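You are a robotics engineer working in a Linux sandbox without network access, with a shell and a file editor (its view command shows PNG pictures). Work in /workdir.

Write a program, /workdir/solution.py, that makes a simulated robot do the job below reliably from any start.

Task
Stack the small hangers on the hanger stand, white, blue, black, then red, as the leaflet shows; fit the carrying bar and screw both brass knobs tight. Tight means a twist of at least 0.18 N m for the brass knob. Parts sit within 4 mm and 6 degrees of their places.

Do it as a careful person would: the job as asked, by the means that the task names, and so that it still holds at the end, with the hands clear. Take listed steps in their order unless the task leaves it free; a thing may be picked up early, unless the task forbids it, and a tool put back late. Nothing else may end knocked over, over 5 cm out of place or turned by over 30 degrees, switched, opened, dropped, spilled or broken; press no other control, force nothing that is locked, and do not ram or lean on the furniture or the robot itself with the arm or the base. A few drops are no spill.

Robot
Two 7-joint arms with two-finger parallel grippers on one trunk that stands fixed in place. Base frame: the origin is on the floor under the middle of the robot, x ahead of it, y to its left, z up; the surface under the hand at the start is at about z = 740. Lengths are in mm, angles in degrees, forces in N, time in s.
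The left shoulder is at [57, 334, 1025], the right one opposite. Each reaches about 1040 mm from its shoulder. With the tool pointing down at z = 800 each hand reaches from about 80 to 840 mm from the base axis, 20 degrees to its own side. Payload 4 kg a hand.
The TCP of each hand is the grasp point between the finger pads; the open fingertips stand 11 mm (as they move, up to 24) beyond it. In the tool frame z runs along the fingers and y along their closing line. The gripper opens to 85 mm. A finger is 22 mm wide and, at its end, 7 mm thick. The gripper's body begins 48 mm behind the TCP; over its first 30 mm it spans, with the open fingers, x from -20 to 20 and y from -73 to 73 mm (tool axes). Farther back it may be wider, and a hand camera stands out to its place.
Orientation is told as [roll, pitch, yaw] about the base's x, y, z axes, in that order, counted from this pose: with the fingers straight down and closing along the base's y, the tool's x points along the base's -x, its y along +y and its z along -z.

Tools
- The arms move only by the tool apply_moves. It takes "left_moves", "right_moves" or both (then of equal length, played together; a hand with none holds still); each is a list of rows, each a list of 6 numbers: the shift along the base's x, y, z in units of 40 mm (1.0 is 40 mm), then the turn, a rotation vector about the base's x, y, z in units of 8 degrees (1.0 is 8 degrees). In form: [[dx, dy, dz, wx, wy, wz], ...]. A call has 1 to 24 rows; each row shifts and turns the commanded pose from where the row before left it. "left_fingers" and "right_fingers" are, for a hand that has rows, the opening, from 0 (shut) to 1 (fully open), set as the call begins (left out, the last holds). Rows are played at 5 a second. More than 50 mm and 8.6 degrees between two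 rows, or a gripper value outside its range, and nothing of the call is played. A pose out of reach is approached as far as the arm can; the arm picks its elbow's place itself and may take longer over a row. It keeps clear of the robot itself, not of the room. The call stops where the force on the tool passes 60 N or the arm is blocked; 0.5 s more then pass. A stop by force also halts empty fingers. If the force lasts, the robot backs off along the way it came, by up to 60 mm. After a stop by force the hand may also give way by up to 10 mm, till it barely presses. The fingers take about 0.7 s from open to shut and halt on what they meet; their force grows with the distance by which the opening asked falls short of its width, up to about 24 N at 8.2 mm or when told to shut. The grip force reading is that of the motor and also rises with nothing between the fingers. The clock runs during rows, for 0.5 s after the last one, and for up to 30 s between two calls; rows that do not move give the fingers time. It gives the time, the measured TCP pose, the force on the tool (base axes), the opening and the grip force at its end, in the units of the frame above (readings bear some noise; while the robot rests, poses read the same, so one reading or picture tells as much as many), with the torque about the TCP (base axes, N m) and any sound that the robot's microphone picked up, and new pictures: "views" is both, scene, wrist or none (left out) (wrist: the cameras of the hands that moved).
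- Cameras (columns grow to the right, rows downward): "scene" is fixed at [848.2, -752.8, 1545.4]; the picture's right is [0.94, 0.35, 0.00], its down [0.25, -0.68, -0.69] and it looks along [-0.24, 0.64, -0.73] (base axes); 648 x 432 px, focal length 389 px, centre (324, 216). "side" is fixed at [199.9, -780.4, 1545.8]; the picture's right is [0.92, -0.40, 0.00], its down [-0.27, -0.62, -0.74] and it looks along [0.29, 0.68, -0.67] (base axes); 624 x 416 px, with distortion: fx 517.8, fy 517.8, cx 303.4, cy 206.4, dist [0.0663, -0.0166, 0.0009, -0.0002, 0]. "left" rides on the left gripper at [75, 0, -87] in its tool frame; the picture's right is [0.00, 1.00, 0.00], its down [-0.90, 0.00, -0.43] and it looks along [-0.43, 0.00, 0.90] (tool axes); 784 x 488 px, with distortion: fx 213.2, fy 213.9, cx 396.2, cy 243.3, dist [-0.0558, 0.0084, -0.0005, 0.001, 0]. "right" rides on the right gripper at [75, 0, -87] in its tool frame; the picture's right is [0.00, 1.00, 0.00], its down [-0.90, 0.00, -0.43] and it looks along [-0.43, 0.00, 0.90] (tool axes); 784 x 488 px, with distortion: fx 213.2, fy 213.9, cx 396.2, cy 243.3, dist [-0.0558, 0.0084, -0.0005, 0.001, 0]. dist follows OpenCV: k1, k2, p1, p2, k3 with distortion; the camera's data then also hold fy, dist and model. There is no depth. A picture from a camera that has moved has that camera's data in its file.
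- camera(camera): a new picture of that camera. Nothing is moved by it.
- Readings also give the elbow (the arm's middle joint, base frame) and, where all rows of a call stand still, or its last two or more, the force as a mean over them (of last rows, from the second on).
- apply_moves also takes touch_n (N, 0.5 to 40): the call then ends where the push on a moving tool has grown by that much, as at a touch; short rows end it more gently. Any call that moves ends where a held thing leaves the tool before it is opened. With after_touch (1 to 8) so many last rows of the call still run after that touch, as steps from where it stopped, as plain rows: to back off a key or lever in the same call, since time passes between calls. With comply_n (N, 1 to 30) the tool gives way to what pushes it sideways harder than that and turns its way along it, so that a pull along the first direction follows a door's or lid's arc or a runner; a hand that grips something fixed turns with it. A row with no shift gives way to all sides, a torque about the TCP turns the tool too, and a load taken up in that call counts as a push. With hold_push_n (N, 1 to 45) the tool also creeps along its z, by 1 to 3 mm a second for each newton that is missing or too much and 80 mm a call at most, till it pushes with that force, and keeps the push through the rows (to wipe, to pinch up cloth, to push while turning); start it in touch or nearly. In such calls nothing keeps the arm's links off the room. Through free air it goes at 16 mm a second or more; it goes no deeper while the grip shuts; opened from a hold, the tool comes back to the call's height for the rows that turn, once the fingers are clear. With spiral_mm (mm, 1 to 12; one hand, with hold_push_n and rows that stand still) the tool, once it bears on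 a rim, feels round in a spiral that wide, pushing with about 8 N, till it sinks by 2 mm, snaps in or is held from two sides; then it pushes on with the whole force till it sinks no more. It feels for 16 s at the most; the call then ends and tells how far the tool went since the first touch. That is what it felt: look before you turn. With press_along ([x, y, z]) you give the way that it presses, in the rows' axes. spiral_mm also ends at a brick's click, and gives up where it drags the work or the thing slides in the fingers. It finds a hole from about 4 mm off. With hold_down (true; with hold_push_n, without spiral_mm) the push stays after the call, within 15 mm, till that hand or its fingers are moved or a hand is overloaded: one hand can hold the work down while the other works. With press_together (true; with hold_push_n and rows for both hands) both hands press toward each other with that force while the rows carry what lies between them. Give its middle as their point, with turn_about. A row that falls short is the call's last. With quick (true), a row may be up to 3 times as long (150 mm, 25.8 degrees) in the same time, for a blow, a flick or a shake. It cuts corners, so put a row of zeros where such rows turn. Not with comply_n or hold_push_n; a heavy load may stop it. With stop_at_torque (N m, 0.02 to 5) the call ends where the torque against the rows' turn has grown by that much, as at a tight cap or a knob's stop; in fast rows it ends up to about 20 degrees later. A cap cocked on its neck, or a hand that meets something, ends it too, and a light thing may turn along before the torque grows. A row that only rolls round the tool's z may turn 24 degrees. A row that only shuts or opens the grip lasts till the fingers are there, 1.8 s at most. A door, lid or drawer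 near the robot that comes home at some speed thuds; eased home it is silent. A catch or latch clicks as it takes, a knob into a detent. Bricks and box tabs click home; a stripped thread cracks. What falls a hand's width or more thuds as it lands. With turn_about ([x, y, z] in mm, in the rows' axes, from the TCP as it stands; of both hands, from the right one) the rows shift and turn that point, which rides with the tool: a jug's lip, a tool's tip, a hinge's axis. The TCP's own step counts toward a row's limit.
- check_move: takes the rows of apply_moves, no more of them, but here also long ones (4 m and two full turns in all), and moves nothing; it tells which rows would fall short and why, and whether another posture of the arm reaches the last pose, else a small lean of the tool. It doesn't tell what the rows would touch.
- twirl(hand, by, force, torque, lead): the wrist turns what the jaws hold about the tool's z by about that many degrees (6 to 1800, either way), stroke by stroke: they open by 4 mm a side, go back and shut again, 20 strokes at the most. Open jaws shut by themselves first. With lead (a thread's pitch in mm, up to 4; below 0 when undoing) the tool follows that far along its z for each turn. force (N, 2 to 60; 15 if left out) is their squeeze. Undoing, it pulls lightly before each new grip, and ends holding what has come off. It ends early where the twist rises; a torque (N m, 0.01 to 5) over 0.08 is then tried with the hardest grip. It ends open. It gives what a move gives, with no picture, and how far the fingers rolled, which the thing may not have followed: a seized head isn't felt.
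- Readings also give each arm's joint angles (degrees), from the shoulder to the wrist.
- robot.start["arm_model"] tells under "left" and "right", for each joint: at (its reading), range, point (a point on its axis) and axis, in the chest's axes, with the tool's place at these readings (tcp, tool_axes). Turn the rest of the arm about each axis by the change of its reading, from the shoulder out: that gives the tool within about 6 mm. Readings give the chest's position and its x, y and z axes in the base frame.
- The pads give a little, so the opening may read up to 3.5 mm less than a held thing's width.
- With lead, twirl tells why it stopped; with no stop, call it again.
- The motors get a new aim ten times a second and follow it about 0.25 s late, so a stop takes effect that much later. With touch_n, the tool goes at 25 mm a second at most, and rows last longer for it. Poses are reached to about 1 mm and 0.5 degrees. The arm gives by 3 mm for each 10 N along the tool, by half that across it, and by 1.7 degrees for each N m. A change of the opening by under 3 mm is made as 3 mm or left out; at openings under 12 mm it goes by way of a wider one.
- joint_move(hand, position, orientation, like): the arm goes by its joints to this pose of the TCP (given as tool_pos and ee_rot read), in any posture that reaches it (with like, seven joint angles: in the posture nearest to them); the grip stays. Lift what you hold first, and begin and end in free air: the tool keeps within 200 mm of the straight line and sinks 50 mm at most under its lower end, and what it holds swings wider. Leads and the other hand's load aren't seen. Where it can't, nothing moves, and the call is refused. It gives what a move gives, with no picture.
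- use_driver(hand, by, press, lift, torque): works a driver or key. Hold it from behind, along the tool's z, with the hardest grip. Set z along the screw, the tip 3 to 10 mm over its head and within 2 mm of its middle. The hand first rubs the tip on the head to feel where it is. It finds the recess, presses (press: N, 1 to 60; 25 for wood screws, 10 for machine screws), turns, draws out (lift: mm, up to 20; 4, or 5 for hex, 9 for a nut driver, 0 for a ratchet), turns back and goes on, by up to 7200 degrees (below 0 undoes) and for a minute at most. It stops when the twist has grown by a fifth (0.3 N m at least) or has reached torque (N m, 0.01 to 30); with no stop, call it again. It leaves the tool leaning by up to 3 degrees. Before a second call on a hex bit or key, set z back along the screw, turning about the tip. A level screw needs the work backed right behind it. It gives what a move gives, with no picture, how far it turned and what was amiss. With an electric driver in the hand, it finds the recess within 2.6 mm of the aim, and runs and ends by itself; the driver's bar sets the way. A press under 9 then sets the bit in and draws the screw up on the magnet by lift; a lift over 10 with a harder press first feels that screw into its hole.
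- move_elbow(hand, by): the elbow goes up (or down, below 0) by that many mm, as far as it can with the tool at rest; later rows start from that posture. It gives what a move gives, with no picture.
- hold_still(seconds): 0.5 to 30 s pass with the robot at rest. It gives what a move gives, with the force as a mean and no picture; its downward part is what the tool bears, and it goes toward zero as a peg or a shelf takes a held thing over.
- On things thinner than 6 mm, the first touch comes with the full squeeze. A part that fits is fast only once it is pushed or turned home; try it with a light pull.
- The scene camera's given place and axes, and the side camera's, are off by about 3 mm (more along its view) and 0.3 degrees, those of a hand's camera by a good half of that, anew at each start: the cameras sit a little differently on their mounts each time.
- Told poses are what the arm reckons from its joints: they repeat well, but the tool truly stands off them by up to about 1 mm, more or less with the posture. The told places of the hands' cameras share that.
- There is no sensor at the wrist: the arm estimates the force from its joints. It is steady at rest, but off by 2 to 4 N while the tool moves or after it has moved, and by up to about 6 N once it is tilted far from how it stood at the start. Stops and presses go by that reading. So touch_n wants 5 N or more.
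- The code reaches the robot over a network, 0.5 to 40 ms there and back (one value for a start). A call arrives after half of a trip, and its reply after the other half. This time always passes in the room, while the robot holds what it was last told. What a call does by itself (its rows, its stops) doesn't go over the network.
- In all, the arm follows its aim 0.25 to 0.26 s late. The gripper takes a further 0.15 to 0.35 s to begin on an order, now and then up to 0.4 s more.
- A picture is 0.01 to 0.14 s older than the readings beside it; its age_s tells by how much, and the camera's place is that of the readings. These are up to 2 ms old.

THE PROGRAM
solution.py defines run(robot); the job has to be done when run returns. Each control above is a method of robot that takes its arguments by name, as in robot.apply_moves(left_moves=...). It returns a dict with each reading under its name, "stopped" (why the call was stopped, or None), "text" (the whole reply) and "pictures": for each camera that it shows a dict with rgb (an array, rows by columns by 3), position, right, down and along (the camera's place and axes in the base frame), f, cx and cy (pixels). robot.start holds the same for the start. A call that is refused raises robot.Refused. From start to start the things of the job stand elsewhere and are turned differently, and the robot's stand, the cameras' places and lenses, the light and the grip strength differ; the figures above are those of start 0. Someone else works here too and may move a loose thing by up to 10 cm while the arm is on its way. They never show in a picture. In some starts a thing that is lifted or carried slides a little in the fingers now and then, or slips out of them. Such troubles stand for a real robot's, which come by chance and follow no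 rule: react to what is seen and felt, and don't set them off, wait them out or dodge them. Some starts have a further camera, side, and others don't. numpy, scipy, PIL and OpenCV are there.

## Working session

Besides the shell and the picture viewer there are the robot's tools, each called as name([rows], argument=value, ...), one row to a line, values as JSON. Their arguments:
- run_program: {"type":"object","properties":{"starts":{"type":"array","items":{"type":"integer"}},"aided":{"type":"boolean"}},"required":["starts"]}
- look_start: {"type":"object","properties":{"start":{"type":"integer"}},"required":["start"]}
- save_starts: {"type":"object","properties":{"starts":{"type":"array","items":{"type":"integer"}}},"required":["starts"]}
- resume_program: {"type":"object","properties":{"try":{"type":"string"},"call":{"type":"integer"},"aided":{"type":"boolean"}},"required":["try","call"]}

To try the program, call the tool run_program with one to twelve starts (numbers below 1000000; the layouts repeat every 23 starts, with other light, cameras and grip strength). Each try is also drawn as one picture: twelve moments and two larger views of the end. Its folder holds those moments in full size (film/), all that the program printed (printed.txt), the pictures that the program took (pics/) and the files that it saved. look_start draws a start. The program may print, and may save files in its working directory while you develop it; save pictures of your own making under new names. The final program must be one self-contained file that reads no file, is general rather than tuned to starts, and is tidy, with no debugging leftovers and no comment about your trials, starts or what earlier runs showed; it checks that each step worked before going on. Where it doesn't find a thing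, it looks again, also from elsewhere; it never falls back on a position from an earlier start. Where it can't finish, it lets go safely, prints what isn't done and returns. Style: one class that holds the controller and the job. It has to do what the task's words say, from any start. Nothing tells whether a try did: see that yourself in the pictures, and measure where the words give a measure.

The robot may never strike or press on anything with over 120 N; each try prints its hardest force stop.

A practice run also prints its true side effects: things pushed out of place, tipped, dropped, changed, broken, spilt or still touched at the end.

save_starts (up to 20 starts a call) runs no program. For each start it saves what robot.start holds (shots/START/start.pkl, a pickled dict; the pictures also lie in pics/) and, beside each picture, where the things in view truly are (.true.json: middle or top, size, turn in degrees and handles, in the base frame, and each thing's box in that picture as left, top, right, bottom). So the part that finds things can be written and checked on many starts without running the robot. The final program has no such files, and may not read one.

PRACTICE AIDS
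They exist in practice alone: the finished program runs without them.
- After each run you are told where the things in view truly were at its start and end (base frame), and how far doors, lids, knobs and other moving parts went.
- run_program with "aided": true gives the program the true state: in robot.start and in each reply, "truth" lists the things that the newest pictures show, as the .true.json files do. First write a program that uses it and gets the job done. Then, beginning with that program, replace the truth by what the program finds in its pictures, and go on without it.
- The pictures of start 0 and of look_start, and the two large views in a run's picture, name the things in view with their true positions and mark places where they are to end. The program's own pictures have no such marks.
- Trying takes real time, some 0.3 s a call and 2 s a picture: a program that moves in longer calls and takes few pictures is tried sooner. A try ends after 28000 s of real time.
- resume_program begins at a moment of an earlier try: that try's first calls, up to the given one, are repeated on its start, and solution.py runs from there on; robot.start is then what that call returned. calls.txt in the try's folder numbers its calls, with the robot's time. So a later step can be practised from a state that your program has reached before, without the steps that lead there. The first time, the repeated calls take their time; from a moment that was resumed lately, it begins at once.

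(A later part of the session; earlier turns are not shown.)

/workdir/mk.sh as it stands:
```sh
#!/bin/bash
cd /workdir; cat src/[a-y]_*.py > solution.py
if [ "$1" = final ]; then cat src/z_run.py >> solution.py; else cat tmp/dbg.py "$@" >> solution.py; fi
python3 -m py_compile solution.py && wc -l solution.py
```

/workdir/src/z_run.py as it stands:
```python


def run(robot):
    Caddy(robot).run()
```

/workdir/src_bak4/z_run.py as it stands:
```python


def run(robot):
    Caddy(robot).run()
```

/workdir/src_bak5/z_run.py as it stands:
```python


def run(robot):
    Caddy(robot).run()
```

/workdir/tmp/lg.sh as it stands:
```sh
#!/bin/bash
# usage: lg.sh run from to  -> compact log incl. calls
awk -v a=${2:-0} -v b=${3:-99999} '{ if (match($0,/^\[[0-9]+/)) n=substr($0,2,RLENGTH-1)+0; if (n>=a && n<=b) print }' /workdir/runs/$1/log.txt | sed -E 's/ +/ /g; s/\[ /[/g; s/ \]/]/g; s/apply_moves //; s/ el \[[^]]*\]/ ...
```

```bash
cd /workdir; W=175 tmp/lg.sh 032_start30 191 243 | grep -E "measure_load|aim stand \[[0-9]+,|MISS|lower ->|thread_on ->" | cut -d' ' -f1,4- | sed 's/ d \[[^]]*\]//'; echo; W=175 tmp/lg.sh 029_start45 120 175 | grep -E "measure_load bar|MISS|thread_on ->" | cut -d' ' -f1,4- | sed 's/ d \[[^]]*\]//' | tail -19;  for f in runs/02[5-9]_*/log.txt; do awk -v r=$(echo $f | cut -d/ -f2 | sed 's/start//') '/INSTALL/{p=$4} /thread_on ->/&&p!="bar"{n++; if($5=="False") s=s " " p} END{if(s) print r, n, s}' $f; done
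```

```text
[200 -> 0.05500183494882549
[203 measure_load bar [41] [755. 211.1 783.8 -0. -0.3 92.8] n154 sh0.89 err [0. -0.9 -0.2] -0.2 tilt 0
[206 measure_load bar [42] [561.2 153.9 937.9 0.2 0.1 91.1] n168 sh0.95 err [0.2 -0.1 -0.1] 0.1 tilt 0
[208 measure_load bar [43] [655.7 32.3 873.5 -0.6 0.1 91.1] n161 sh0.92 err [-0.3 0.3 0.5] 0.1 tilt 0
[208 aim stand [42, 43] [655.7 32.8 740.4 0.1 -0. -88.9] n184 sh0.83 err [1.7 -0.7 0.4] 0.1 tilt 0
[211 -> 8.58793121466033
[212 measure_load bar [44] [655.7 33.1 861.7 0.3 -0. 91.1] n160 sh0.93 err [-0.3 0.1 0.7] 0.1 tilt 1
[213 -> False
[215 measure_load bar [45] [563.7 150.2 937.8 0.1 0.2 91.] n168 sh0.96 err [0.7 1.2 -0.2] -0.0 tilt 0
[217 measure_load bar [46] [655.8 34.4 872.8 -0.2 -0.1 90.6] n163 sh0.94 err [-0.3 0.4 -0.2] -0.4 tilt 0
[217 aim stand [45, 46] [656.1 33.6 739.2 0. 0. -89.3] n184 sh0.79 err [2.1 -0.1 -0.8] -0.3 tilt 0
[217 [0.5 0. 25.6 -0. -0.2 0.] [np.False_, np.False_] next [-1. 0. 0. 0. 0. 0.]
[220 -> 9.73275718167315
[221 measure_load bar [47] [656.2 32.8 862.6 0.2 -0.7 90.8] n159 sh0.91 err [0.2 0.8 1.6] -0.2 tilt 1
[222 -> False
[224 measure_load bar [48] [565. 153.8 937.4 0.6 0.2 90.6] n163 sh0.95 err [0.1 1.9 2.4] -0.4 tilt 1
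[226 measure_load bar [49] [655.7 32.8 873.5 -0.5 -0.4 91.1] n157 sh0.92 err [-0.3 0.8 3.5] 0.1 tilt 1
[226 aim stand [48, 49] [656.2 33.5 739.6 0.1 0. -89.2] n184 sh0.79 err [2.1 -0.2 -0.4] -0.2 tilt 0
[226 [-0.3 -0.5 26.7 0.3 -0.3 -0.1] [np.False_, np.False_] next [-1.5 0.5 0. 0. 0. 0.]
[229 -> 12.723925606365583
[230 measure_load bar [50] [655.7 31.5 865.3 -0.5 -1.5 91.] n149 sh0.88 err [-0.4 1.3 4.3] 0.0 tilt 0
[231 -> False
[233 measure_load bar [51] [565.1 153.5 936.9 0.8 1.1 90.1] n158 sh0.95 err [0.1 1.6 2.9] 0.1 tilt 2
[235 measure_load bar [52] [655.8 32.9 873.1 -0.4 -0.6 91.1] n153 sh0.90 err [-0.2 1.8 3.1] 0.1 tilt 1
[235 aim stand [51, 52] [656.1 33.2 739.6 0.1 0. -89.1] n178 sh0.78 err [2.1 -0.4 -0.3] -0.1 tilt 0
[235 [-2.1 0.3 29.7 -0.2 -0.1 0.1] [np.False_, np.False_] next [2. 0. 0. 0. 0. 0.]
[238 -> 1.015529199883872
[239 measure_load bar [53] [655.5 36.3 852.7 -0.3 -6.2 91.2] n130 sh0.88 err [-0.5 1.6 3.6] 0.2 tilt 6
[240 -> False
[242 measure_load bar [54] [565.6 152.5 897.9 -0.4 -0. 90.6] n141 sh0.95 err [0.6 1.5 2.9] -0.4 tilt 1

[131 measure_load bar [36] [414.4 71.6 897.5 0.7 -0. -172.7] n144 sh0.96 
[133 measure_load bar [37] [547. 2.3 873.1 0.5 -0.1 -172.9] n138 sh0.91 
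[137 measure_load bar [38] [545.9 2.2 851.5 0.5 -4.4 -173.8] n106 sh0.76 
[138 -> False
[141 measure_load bar [39] [416.5 74.5 898. 0.8 -0.5 -173.1] n136 sh0.97 
[143 measure_load bar [40] [547. 2.1 873. 0.6 -0. -173.1] n130 sh0.92 
[143 [0.8 -0.3 16.7 0.1 -0.3 -0.2] [np.False_, np.True_] next [0.5 0.5 0. 0. 0. 0.]
[147 measure_load bar [41] [547.7 2. 861.2 0.3 -0.8 -173.2] n124 sh0.89 
[148 -> False
[150 measure_load bar [42] [417.4 76.5 898.1 0.3 -0.5 -173.4] n133 sh0.98 
[152 measure_load bar [43] [547.8 2.2 873.7 0. -0. -173.5] n129 sh0.96 
[152 [0.2 0.2 26. 0.3 -0. 0.1] [np.False_, np.False_] next [1.5 0.5 0. 0. 0. 0.]
[156 measure_load bar [44] [545.6 2.1 852. 0.3 -5.1 -173.7] n108 sh0.87 
[157 -> False
[159 measure_load bar [45] [418.8 77.5 897.6 0.2 -0.7 -173.2] n118 sh1.00 
[161 measure_load bar [46] [546.6 2.3 873.4 -0. -0.3 -173.3] n105 sh0.88 
[161 [0.7 0.1 17.5 -0. 0.1 -0.1] [np.False_, np.True_] next [1. 1. 0. 0. 0. 0.3]
[165 measure_load bar [47] [546.5 1.1 852.3 -0.3 -0.3 -172.6] n111 sh0.94 
[166 -> True
026_11 26  red red red red red red red red red red red red red red red red red red red red red red red red
026_22 5  red
029_30 8  white white white black
```

```bash
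cd /workdir && ls && ./mk.sh final && cmp solution.py solution_033.py && echo same && wc -l solution.py && ls runs | tail -15
```

```text
__pycache__
mk.sh
pics
runs
shots
solution.py
solution_033.py
src
src_bak1
src_bak2
src_bak3
src_bak4
src_bak5
start0
tmp
1468 solution.py
same
1468 solution.py
031_start37
032_start30
033_start46
033_start47
033_start48
033_start49
033_start50
033_start51
033_start52
033_start53
033_start54
033_start55
033_start56
033_start57
034_start50
```

```bash
cd /workdir && cat src/a_head.py src/a_init.py src/g_job.py
```

```text
"""Builds the hanger caddy: four hangers on the stand, the carrying bar, two brass knobs screwed tight.

Lengths are in mm and angles in degrees. A frame is a 4 x 4 matrix. A hand's pose is the vector
(x, y, z, roll, pitch, yaw), with the yaw unwrapped. A part's frame has its origin on the underside, midway
between the posts, holes or corners, x along that line and y toward the hook or the stand's apex.
"""
import itertools

import cv2
import numpy as np
from scipy import fft
from scipy.spatial.transform import Rotation

HANDS = ('left', 'right')
HANGERS = ('white', 'blue', 'black', 'red')
KNOBS = ('first knob', 'second knob')
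ORDER = HANGERS + ('bar',) + KNOBS
TRIES = 7                       # for each part

TABLE = 740.0
POST = 122.0                    # posts, holes and hanger corners lie this far from the middle
PLATE, SHOULDER, STUD = 20.0, 95.0, 121.0       # heights on the stand
PITCH, THREAD = 1.25, 1900      # of the studs, and the least turn by which a knob can reach the bar
TWIST = 0.3                     # N m, asked of the wrist so that the knob is sure to get its 0.18
HEIGHT = {'hanger': 10.0, 'bar': 13.0, 'knob': 23.0, 'stand': PLATE}
MIDDLE = {'hanger': (0, 40, 5), 'bar': (0, 0, 6.5), 'knob': (0, 0, 11)}
KNOB_LIES = {0: 11.0, 47: 14.0, 85: 13.5, 180: 12.0}       # the leans at which a knob can rest, and its middle's height
OVERHEAD = (5, 25, 55)          # heights at which a part that is lifted can meet the hangers on the stand

CELL = 3.0                      # of the map of the table
MAP_X, MAP_Y = np.arange(200, 1010, CELL), np.arange(-660, 780, CELL)

# The mix of red, green and blue (in units of the table's) that is higher inside a part than around it.
CONTRAST = {'white': (0, 0, 1), 'blue': (-1, 0, .6), 'black': (-1, 0, 0), 'red': (1, -1.6, 0),
            'wood': (0, -1, 0), 'brass': (.4, .4, -1.2), 'steel': (0, .5, .5), 'bore': (-1, -1, 0)}
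ANY = (0, 0, 0)                 # for an edge that may have any contrast

# Edges of a fully open finger pad that the hand's camera sees, in the tool frame.
PAD_EDGES = np.array([[(9.7, 47.5, 10), (9.7, 44, 10)], [(7, 42, 10), (-6, 42.1, 10)],
                      [(-11, 42.8, 4), (-11, 42.8, -24)], [(-10.6, 43.5, -25.9), (-10.6, 45.5, -25.9)]])
# How far a fitted frame may stray: shifts along and turns about x, y and z.
ON_TABLE, TIPPED, PROPPED = (8, 8, 1.5, .15, .15, 4), (8, 8, 1, 3, 3, 15), (10, 10, 15, 8, 8, 6)
IN_HAND = {'hanger': (6, .5, 1, .7, 1.5, .7), 'bar': (2, .7, 1.5, 3, 3, 1), 'knob': (.5, .3, 4, .3, 1, .1)}

TIP = 23.5                      # the fingertips stand this far beyond the TCP when they hold something
OPENING = {'hanger': 28.0, 'bar': 38.0, 'knob': 44.0, 'stand': 36.0}    # of the fingers, to take a part or let it go
WIDTH = {'hanger': 8.0, 'bar': 26.0, 'knob': 28.0}
SIDE = {'left': 1, 'right': -1}
# The hand behind its fingers, as balls (x, y, z, radius) in the tool frame.
HAND_BALLS = np.array([(81, 0, -99, 21), (58, 30, -155, 22), (58, -30, -155, 22), (-50, 10, -100, 24),
                       (-50, -10, -100, 24), (0, 30, -62, 24), (0, -30, -62, 24), (0, 0, -90, 42), (0, 0, -150, 46),
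                       (0, 0, -230, 48), (0, 0, -310, 55)], float)


class Caddy:
    """The controller and the job."""

    def __init__(self, robot):
        self.robot, self.last = robot, robot.start
        self.shapes = self.make_shapes()
        self.mount = {}             # each hand's camera in its tool frame
        self.lens = {}              # and its last view, for its optics
        self.where = {}             # frames of the things that lie or stand somewhere
        self.seated = {}            # frames, in the stand's, of the parts that were seen in their seats
        self.tight = set()          # the knobs that are screwed home
        self.load = None            # the name of the part in a hand and its frame in the tool's
        self.wall = 520.0           # at the table's left end; taken to be near till it is seen
        self.tried = []             # the (part, hand, grip) of each pick that was begun
        self.setbacks = []          # the part that was due each time something went wrong
        self.troubles = (RuntimeError, ValueError, LookupError, robot.Refused)
        self.shoulder, self.links = {}, {}
        for hand in HANDS:
            model = robot.start['arm_model'][hand]
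            joints = np.array([model['point'][1], model['point'][3], model['point'][5], model['tcp']])
            self.shoulder[hand] = robot.start['chest position'] + joints[0] @ np.array(robot.start['chest axes'])
            self.links[hand] = np.linalg.norm(np.diff(joints, axis=0), axis=1)
        self.grips = {kind: self.make_grips(kind) for kind in WIDTH}

    # ------------------------------------------------------------------ handling parts

    def seat(self, name, post=1):
        """A part's frame in the stand's when it is in place."""
        if name in HANGERS:
            return self.frame(z=PLATE + HEIGHT['hanger'] * HANGERS.index(name))
        return self.frame(z=SHOULDER) if name == 'bar' else self.frame(post * POST, 0, SHOULDER + HEIGHT['bar'])

    def apart(self, name, f, g):
        """How far (mm) and by how much of a turn (degrees) two frames of a part differ."""
        change = np.linalg.inv(f) @ g
        turn = 0 if name in KNOBS else np.abs([self.heading(twin) for twin in self.twins(name, change)]).min()
        return np.linalg.norm(change[:3, 3]), max(turn, self.lean(change))

    def lower(self, hand, pose, pace=4):
        """Comes down gently till the pose or a touch. Returns the height that is left."""
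        self.move(hand, pose, pace=pace, touch_n=7, rest=1)
        return self.pose(hand)[2] - pose[2]

    def lift_off(self, hand):
        """Lifts the load straight up, or first draws it out from under what overhangs it. Returns the way."""
        low, up = self.shifted(hand, z=2.5), np.array([0, 0, 42, 0, 0, 0])

        def cost(out):
            level, upward = self.steps([low, out], 3, 5), self.steps([out + up / 4, out + 1.8 * up], 4, 5)
            beside, overhead = (self.room(poses, WIDTH[self.kind(self.load[0])], load=self.load).min()
                                for poses in (level, upward))
            return (np.linalg.norm(out - low) / 20 + 3 * max(3 - beside, 0) + max(16 - overhead, 0) ** 2 / 12
                    + 3 * self.strain(hand, np.array([out, out + up])).max())

        ways = itertools.product((12, 25, 40, 60, 85, 110), np.radians(range(0, 360, 30)))
        out = min(low, *(low + np.r_[far * np.cos(a), far * np.sin(a), 0, 0, 0, 0] for far, a in ways), key=cost)
        self.move(hand, low, out, out + up, pace=10)
        return low, out

    def pick(self, name, hand, grip, twin):
        """Takes a part from where it lies. Returns False if it has to be planned anew."""
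        kind, expected = self.kind(name), self.twins(name, self.where[name])[twin]
        taking = self.grips[kind][0][grip]
        self.tried.append((name, hand, grip))
        self.travel(hand, self.pose_for(hand, self.frame(z=45) @ expected @ taking), OPENING[kind])
        found = self.locate(name, hand, 130)
        shift, turn = self.apart(name, expected, found)
        if shift > 8 or turn > 5:
            self.tried.pop()
            return False
        source = min(self.twins(name, found), key=lambda f: np.linalg.norm(f - expected))
        pose = self.pose_for(hand, source @ taking)
        self.settle(hand, pose + (0, 0, 26, 0, 0, 0))
        if self.lower(hand, pose) > 2.5:
            raise RuntimeError(f'the fingers met something over the {name}')
        if not -3.5 < self.grip(hand, 0) - WIDTH[kind] < 3:
            raise RuntimeError(f'the fingers did not close on the {name}')
        x, _, z = (np.linalg.inv(self.tool(self.pose(hand))) @ source @ taking)[:3, 3]
        self.load = name, self.frame(x, 0, z) @ np.linalg.inv(taking)
        del self.where[name]
        low, out = self.lift_off(hand)
        if self.measure_load(self.look(hand), False) is not None:
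            return True
        for back in (out, low, pose):
            self.lower(hand, back)
        self.let_go(hand, 45)
        self.locate(name, hand, 130)
        return False

    def over(self, hand, goal, rise):
        """The hand's pose that holds its load so high over the goal."""
        return self.pose_for(hand, self.frame(z=rise) @ goal @ np.linalg.inv(self.load[1]))

    def let_go(self, hand, rise):
        kind = self.kind(self.load[0])
        self.where[self.load[0]] = self.tool(self.pose(hand)) @ self.load[1]
        self.load = None
        self.grip(hand, OPENING[kind])
        self.move(hand, self.shifted(hand, z=rise), pace=15)

    def put_down(self, hand, goal):
        """Lays the load on the table."""
        name = self.load[0]
        self.travel(hand, self.over(hand, goal, 45))
        if self.measure_load(self.look(hand), False) is not None:
            self.move(hand, self.over(hand, goal, 12), pace=15)
        self.lower(hand, self.over(hand, goal, -.5))
        self.let_go(hand, 45)
        self.locate(name, hand, 60)

    def aim(self, hand, seat):
        """Brings the load over the studs. Returns its goal, from pictures that show it together with the stand."""
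        rise = STUD + 12 - seat[2, 3]
        for _ in range(4):
            self.travel(hand, self.viewpoint(hand, self.over(hand, self.where['stand'] @ seat, rise)))
            far = self.look(hand)
            self.measure_load(far)
            before = self.where['stand']
            stand = self.find('stand', [far], 130)
            if stand is None:
                raise RuntimeError('the stand is not where it was')
            if self.apart('stand', before, stand)[0] > 15:
                continue
            self.travel(hand, self.over(hand, stand @ seat, rise))
            near = self.look(hand)
            self.measure_load(near)
            _, _, share = self.fit('stand', stand, [near], (1.5, 1.5, 1, .1, .1, .5))
            if share > .35:
                self.note('stand', self.fit('stand', stand, [far, near], ON_TABLE, radii=(2, 1.5, 1.5))[0])
                return self.where['stand'] @ seat
        raise RuntimeError('the stand cannot be measured')

    def next_shift(self, holes, misses):
        """The shift from the goal that most likely brings a part's holes (places along its x) over the studs.

        Each of the misses is a shift that failed, with which of the holes went on.
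        """
        def fit(shifts):
            x, y, yaw = (errors[:, None, None] - shifts[:, None]).T
            return 1 / (1 + np.exp(4 * (np.hypot(x, y + np.radians(yaw) * np.array(holes)[:, None, None]) - 1)))

        steps = np.arange(-3.5, 3.6, .5)
        errors = np.array(list(itertools.product(steps, steps, (0, -.3, .3, -.6, .6) if any(holes) else (0,))))
        belief = np.exp(-((errors / (1.4, 1.1, .3)) ** 2).sum(1) / 2)
        for shift, went_on in misses:
            chance = fit(np.array([(*shift[:2, 3], self.heading(shift))]))[:, 0]
            belief *= (np.where(np.array(went_on)[:, None], chance, 1 - chance) + .05).prod(0)
        x, y, yaw = errors[(fit(errors).prod(0) @ belief).argmax()]
        return self.frame(x, y, yaw=yaw)

    def thread_on(self, hand, seat, misses):
        """Lowers a hanger or the bar over both posts to its seat. Returns False, lifted clear, if it catches."""
        name, goal = self.load[0], self.aim(hand, seat)
        depth, pace, tilt = (SHOULDER - 20, 4, 3) if name in HANGERS else (STUD - 9, 2, 2.2)
        aim = goal @ self.next_shift((POST, -POST), misses)
        self.settle(hand, self.over(hand, aim, STUD + 6 - seat[2, 3]))
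        top = self.shifted(hand, z=9)
        short = self.lower(hand, self.over(hand, aim, depth - seat[2, 3]), pace)
        shift = np.linalg.inv(goal) @ self.tool(self.pose(hand)) @ self.load[1]
        self.measure_load(self.look(hand), False)
        now = self.tool(self.pose(hand)) @ self.load[1]
        away, turn = self.apart(name, self.frame(z=depth - seat[2, 3]) @ aim, now)
        if short <= 2 and turn <= tilt and away <= 5:
            beyond = self.shifted(hand, z=goal[2, 3] - now[2, 3] - 8)
            for _ in range(2):
                short = self.lower(hand, beyond, 2.5)
                if 2 < short < 12:
                    return True
        misses.append((shift, [turn > tilt and now[2, 0] * end < 0 for end in (1, -1)]))
        self.move(hand, top, pace=4)
        return False

    def confirm(self, hand, name, seat):
        """Makes sure that a part is in its seat, if need be from more than one place."""
        for back in (0, 50, -40):
            pose = self.pose_for(hand, self.frame(z=abs(back) / 2) @ self.tool(self.pose(hand)) @ self.frame(back))
            if back and self.strain(hand, pose[None])[0] < 1:
                self.travel(hand, pose)
            view = self.look(hand)
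            if back or name in KNOBS:
                self.find('stand', [view], 40)
            if self.in_seat(name, seat, [view]):
                self.seated[name], self.where[name] = seat, self.where['stand'] @ seat
                return
        raise RuntimeError(f'the {name} is not seen in its place')

    def mount_flat(self, hand, seat):
        name, misses = self.load[0], []
        while not self.thread_on(hand, seat, misses):
            if len(misses) == 6:
                raise RuntimeError(f'the {name} does not go over the posts')
        self.let_go(hand, max(45, STUD - 30 - seat[2, 3]))
        self.confirm(hand, name, seat)

    def find_stud(self, hand, seat):
        """A knob's seat as a close picture of its stud shows it, or None."""
        goal = self.where['stand'] @ seat
        above = self.tool(self.over(hand, goal, STUD + 15 - seat[2, 3]))
        poses = np.array([self.pose_for(hand, above @ self.frame(-back)) for back in (40, 30, 20, 10, 0)])
        self.travel(hand, poses[np.maximum(self.strain(hand, poses), 1).argmin()])
        view = self.look(hand)
        self.measure_load(view)
        starts = [self.frame(x, y) @ goal for x, y in itertools.product((0, -2.5, 2.5), repeat=2)]
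        f, count, share = self.fit('stud', goal, [view], (3, 3, .3, .01, .01, .01), starts, tuple(self.where),
                                   radii=(3, 2, 2, 1.5, 1.5, 1.5))
        return f if share > .55 and count > 10 else None

    def start_knob(self, hand, seat):
        """Tries the knob in the hand on its stud, spot by spot, till it drops on."""
        misses = []
        for _ in range(14):
            held, goal = self.load[1], self.find_stud(hand, seat)
            if goal is None:
                rough = self.aim(hand, seat)
                goal = self.find_stud(hand, seat)
                goal = rough if goal is None else goal
            if len(misses) == 7 or self.apart(self.load[0], held, self.load[1])[0] > 1.5:
                misses = []         # they say little once the knob has slid in the fingers
            aim = goal @ self.next_shift((0,), misses)
            self.settle(hand, self.over(hand, aim, STUD + 3 - seat[2, 3]))
            if self.lower(hand, self.over(hand, aim, 4), 1.5) < 5.8:
                return
            misses.append((np.linalg.inv(goal) @ self.tool(self.pose(hand)) @ self.load[1], [False]))
            self.move(hand, self.shifted(hand, z=16), pace=8)
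        raise RuntimeError(f'the {self.load[0]} does not go on its stud')

    def tighten(self, hand, name, seat):
        """Turns the knob between the open fingers till the twist has risen twice with the thread run down."""
        rolled, stops = 0, 0
        while stops < 2 and rolled < 2.5 * THREAD:
            x, y, _, _, _, yaw = self.pose(hand)
            self.move(hand, np.array([x, y, TABLE + seat[2, 3] + TIP + 6, 0, 0, yaw]), rest=1)
            stopped = self.call('twirl', hand=hand, by=180 if stops >= 1 else 720, force=30, torque=TWIST, lead=PITCH)
            rolled += max(abs(self.last['fingers rolled']), 30)
            if stopped:
                stops += 1 if rolled > THREAD and 'torque' in stopped else .4
        self.move(hand, self.shifted(hand, z=45), pace=15, gap=OPENING['knob'])
        self.confirm(hand, name, seat)
        self.tight.add(name)

    def return_to_knob(self, name):
        """Brings an open hand around a knob that sits on its stud. Returns the hand."""
        goal = self.where[name]
        costs = {hand: self.put_costs(hand, name, goal)[0] for hand in HANDS}
        hand = min(HANDS, key=lambda h: costs[h].min())
        pose = self.pose_for(hand, self.twins(name, goal)[costs[hand].argmin()] @ self.grips['knob'][0][0])
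        self.travel(hand, pose + (0, 0, 45, 0, 0, 0), OPENING['knob'])
        pose[:2] = self.place(self.locate('stand', hand, 40), self.seated[name][:3, 3])[:2]
        self.settle(hand, pose + (0, 0, 34, 0, 0, 0))
        if self.lower(hand, pose + (0, 0, 3, 0, 0, 0)) > 3:
            raise RuntimeError(f'the fingers met something over the {name}')
        return hand

    def mount_knob(self, hand, seat):
        name = self.load[0]
        self.start_knob(hand, seat)
        self.where[name], self.load = self.where['stand'] @ seat, None
        self.grip(hand, OPENING['knob'])
        self.tighten(hand, name, seat)

    def slide(self, name, hand, pose, shift):
        """Draws a part over the table: the stand held by a post, another with the shut fingers pressed on its top."""
        expected, held = self.where[name], name == 'stand'
        gap, rise = (OPENING['stand'], 70) if held else (0, 45)
        self.travel(hand, pose + (0, 0, rise, 0, 0, 0), gap)
        found = self.locate(name, hand, 130)
        away, turn = self.apart(name, expected, found)
        if away > 8 or turn > 4:
            return
        pose = pose + np.r_[found[:2, 3] - expected[:2, 3], 0, 0, 0, 0]
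        if held:
            self.lower(hand, pose)
            self.grip(hand, 0)
        else:
            self.settle(hand, pose + (0, 0, 10, 0, 0, 0))
            self.move(hand, pose - (0, 0, 2.5, 0, 0, 0), pace=3, rest=1)
        self.move(hand, self.shifted(hand, *shift), pace=5, rest=1)
        self.grip(hand, gap)
        self.move(hand, self.shifted(hand, z=rise + 5), pace=15)
        self.note(name, self.frame(*shift) @ found)
        self.locate(name, hand, 130)

    # ------------------------------------------------------------------ the job

    def shortfall(self, stand, margin):
        """By how much the arms are too short to stand upright over the two studs."""
        poses = np.c_[self.place(stand, [(x, 0, STUD + 42) for x in (POST, -POST)]), np.zeros((2, 3))]
        return np.maximum(margin - np.max([self.posture(hand, poses)[0] for hand in HANDS], 0), 0).sum()

    def bring_stand(self):
        """Draws the stand a little nearer by a post if the knobs could not be turned where it is."""
        for _ in range(4):
            stand = self.where['stand']
            if 'bar' in self.seated or self.shortfall(stand, 11) == 0:
                return
            options, least = [], min(6, self.spare_room('stand', stand) - 1)
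            for x, angle, length in itertools.product((POST, -POST), np.radians(range(0, 360, 20)), (15, 25, 35, 45)):
                shift = length * np.array([np.cos(angle), np.sin(angle), 0])
                lead, trail = self.place(stand, [(x, 0, 0), (-x, 0, 0)])
                along = (lead + shift - trail) * np.sign(x)
                after = self.frame(*lead + shift, yaw=np.degrees(np.arctan2(along[1], along[0]))) @ self.frame(-x)
                if shift @ (lead - trail) > -.3 * length * POST and self.spare_room('stand', after) > least:
                    options.append((self.shortfall(after, 18) + length / 5, (x, 0, SHOULDER - 27), shift))
            for cost, spot, shift in sorted(options, key=lambda option: option[0])[:20]:
                plan = self.draw_plan('stand', [spot], shift)
                if plan[0] < np.inf and cost < self.shortfall(stand, 18):
                    self.slide('stand', *plan[1:], shift)
                    break

    def ease(self, name, put_costs, cost):
        """Slides a hanger or the bar to where it is taken at less than this cost. Returns whether it can."""
        spots = [(0, -13, 10), (0, 64, 10)] if name in HANGERS else [(x, 0, 13) for x in (0, 45, -45, 90, -90)]
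        options = []
        for shift in self.slides(name, 210):
            f = self.frame(*shift) @ self.where[name]
            covered = max(25 - self.spare_room(name, f, OVERHEAD), 0) / 12
            options.append((self.choose(name, f, put_costs)[0] + 1 + np.linalg.norm(shift) / 150 + covered, shift))
        for after, shift in sorted(options, key=lambda option: option[0]):
            plan = self.draw_plan(name, spots, shift) if after < cost else (np.inf,)
            if plan[0] < np.inf:
                self.slide(name, *plan[1:], shift)
                return True
        return False

    def topple_bar(self):
        """Rolls the bar from its narrow side onto its face, with the fingertips on its top."""
        f, options = self.where['bar'], []
        spots = [(x, WIDTH['bar'] / 2, HEIGHT['bar'] / 2) for x in (0, 45, -45, 90, -90)]
        for shift in (30 * f[:3, 2], -30 * f[:3, 2]):
            cost, *plan = self.draw_plan('bar', spots, shift)
            options.append((cost - min(self.spare_room('bar', self.frame(*shift) @ f), 40) / 10, plan, shift))
        cost, plan, shift = min(options, key=lambda option: option[0])
        if cost == np.inf:
            raise RuntimeError('the bar lies on its side, out of reach')
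        self.slide('bar', *plan, shift)

    def relay(self, name, put_costs):
        """Carries a part to a free place from which it can be taken to its seat."""
        headings = [0] if name in KNOBS else range(0, 360, 45)
        for goal in itertools.islice(self.free_places(name, headings), 40):
            if self.choose(name, goal, put_costs)[0] < 4:
                plan = self.choose(name, self.where[name], self.both_hands(name, goal))
                if plan[0] < np.inf:
                    if self.pick(name, *plan[1:4]):
                        self.put_down(plan[1], self.twins(name, goal)[plan[4]])
                    return
        raise RuntimeError(f'the {name} cannot be reached')

    def set_upright(self, name):
        """Turns a knob that has tipped over back onto its foot, if need be by way of its side."""
        for _ in range(6):
            if self.setbacks or self.lean(self.where[name]) > 20:
                self.examine(name)
            if self.lean(self.where[name]) < 20:
                return
            places = itertools.islice(self.free_places(name, [0], 90), 0, 16, 4)
            goals = [self.knob_at(place, *way) for place in places for way in ((0, 0), (85, 90), (85, -90))]
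            plans = [self.choose(name, self.where[name], self.both_hands(name, goal)) for goal in goals]
            plan, goal = min(zip(plans, goals), key=lambda option: option[0][0] + self.lean(option[1]) / 15)
            if plan[0] < np.inf and self.pick(name, *plan[1:4]):
                self.put_down(plan[1], self.twins(name, goal)[plan[4]])
        raise RuntimeError(f'the {name} could not be set upright')

    def fetch(self, name, seat):
        """Gets a part into a hand that can take it to its seat. Returns the hand, and the seat as it will be met."""
        for _ in range(8):
            put_costs = self.both_hands(name, self.where['stand'] @ seat)
            plan = self.choose(name, self.where[name], put_costs)
            if name == 'bar' and self.lean(self.where[name]) > 70:
                self.topple_bar()
            elif plan[0] > 4.5 and name not in KNOBS and self.ease(name, put_costs, plan[0]):
                continue
            elif plan[0] == np.inf:
                self.relay(name, put_costs)
            elif self.pick(name, *plan[1:4]):
                return plan[1], self.twins(name, seat)[plan[4]]
        raise RuntimeError(f'the {name} could not be taken')

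    def free_posts(self):
        taken = [np.sign(self.seated[knob][0, 3]) for knob in KNOBS if knob in self.seated]
        return [post for post in (1, -1) if post not in taken]

    def seat_for(self, name):
        """A part's seat; for a knob one that is free, and best so that each knob is near the hand that needs it."""
        stand = self.where['stand']
        toward = (self.where[name] - self.where.get(KNOBS[name == KNOBS[0]], stand))[1, 3] * stand[1, 0]
        return self.seat(name, max(self.free_posts(), key=lambda post: post * toward))

    def clear_way(self, name):
        """Moves away a knob that lies on the stand, where the hangers are to hang over it, or close by the bar."""
        def in_the_way(knob):
            places = [(HANGERS[0], self.where['stand'])] + [(name, self.where[name])] * (name == 'bar')
            return min(self.distance(*place, self.where[knob][:3, 3]) for place in places) < 40

        for knob in KNOBS:
            if name in (HANGERS[0], 'bar') and knob in self.where and in_the_way(knob):
                self.set_upright(knob)
                if in_the_way(knob):
                    self.relay(knob, self.both_hands(knob, self.where['stand'] @ self.seat_for(knob)))

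    def install(self, name):
        if name not in self.where:
            self.survey()
        if name not in self.seated:
            if name in KNOBS:
                self.set_upright(name)
            self.bring_stand()
            self.clear_way(name)
            hand, seat = self.fetch(name, self.seat_for(name))
            (self.mount_knob if name in KNOBS else self.mount_flat)(hand, seat)
        elif name in KNOBS and name not in self.tight:
            self.tighten(self.return_to_knob(name), name, self.seated[name])

    def free_hands(self):
        """Lays down what a hand still holds and takes both hands out of the way."""
        for hand in sorted(HANDS, key=lambda h: self.pose(h)[2]):
            if not self.holds(hand):
                self.load = None
                wider = np.clip(self.last[hand + '_finger_gap'] + 8, 28, 85)
                self.grip(hand, wider if self.pose(hand)[2] < 900 else 30)
            rise = np.clip(905 - self.pose(hand)[2], 0, 130 if self.load else 60)
            self.move(hand, self.shifted(hand, z=rise), pace=10)
            if self.load:
                self.lay_aside(hand)
            self.park(hand)

    def lay_aside(self, hand):
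        """Lays the load on the nearest free place."""
        name = self.load[0]
        now = self.tool(self.pose(hand)) @ self.load[1]
        places = itertools.islice(self.free_places(name, self.heading(now) + np.array([0, 45, -45, 90, -90])), 60)
        goal = min(places, key=lambda f: np.linalg.norm(f[:2, 3] - now[:2, 3]) / 300 + self.visit_costs(
            hand, (f @ np.linalg.inv(self.load[1]))[None], 45, OPENING[self.kind(name)], ())[0])
        self.put_down(hand, goal)

    def withdraw(self):
        """Leaves the hands empty and clear; a load that can't be carried off is set down where it is."""
        for last_resort in (False, False, True):
            try:
                hand = min(HANDS, key=lambda h: self.pose(h)[2])
                if last_resort and self.holds(hand):
                    self.lower(hand, self.shifted(hand, z=TABLE + TIP - self.pose(hand)[2]))
                    self.let_go(hand, 60)
                return self.free_hands()
            except self.troubles as trouble:
                self.report(trouble)

    def undone(self):
        return [name for name in ORDER if name not in (self.tight if name in KNOBS else self.seated)]

    def report(self, trouble):
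        print(f'At {self.last["time"]:.0f} s: {trouble}.')

    def run(self):
        """Does the job, and after a setback looks things over and takes it up again."""
        while self.undone() and self.setbacks.count(self.undone()[0]) < TRIES:
            try:
                if self.setbacks:
                    self.free_hands()
                self.survey()
                for name in self.undone():
                    self.install(name)
            except self.troubles as trouble:
                self.report(trouble)
                self.setbacks.append(self.undone()[0])
        self.withdraw()
        left = ', '.join(self.undone())
        print(f'Not done: {left}.' if left else 'All parts are seated and both knobs are tight.')
```

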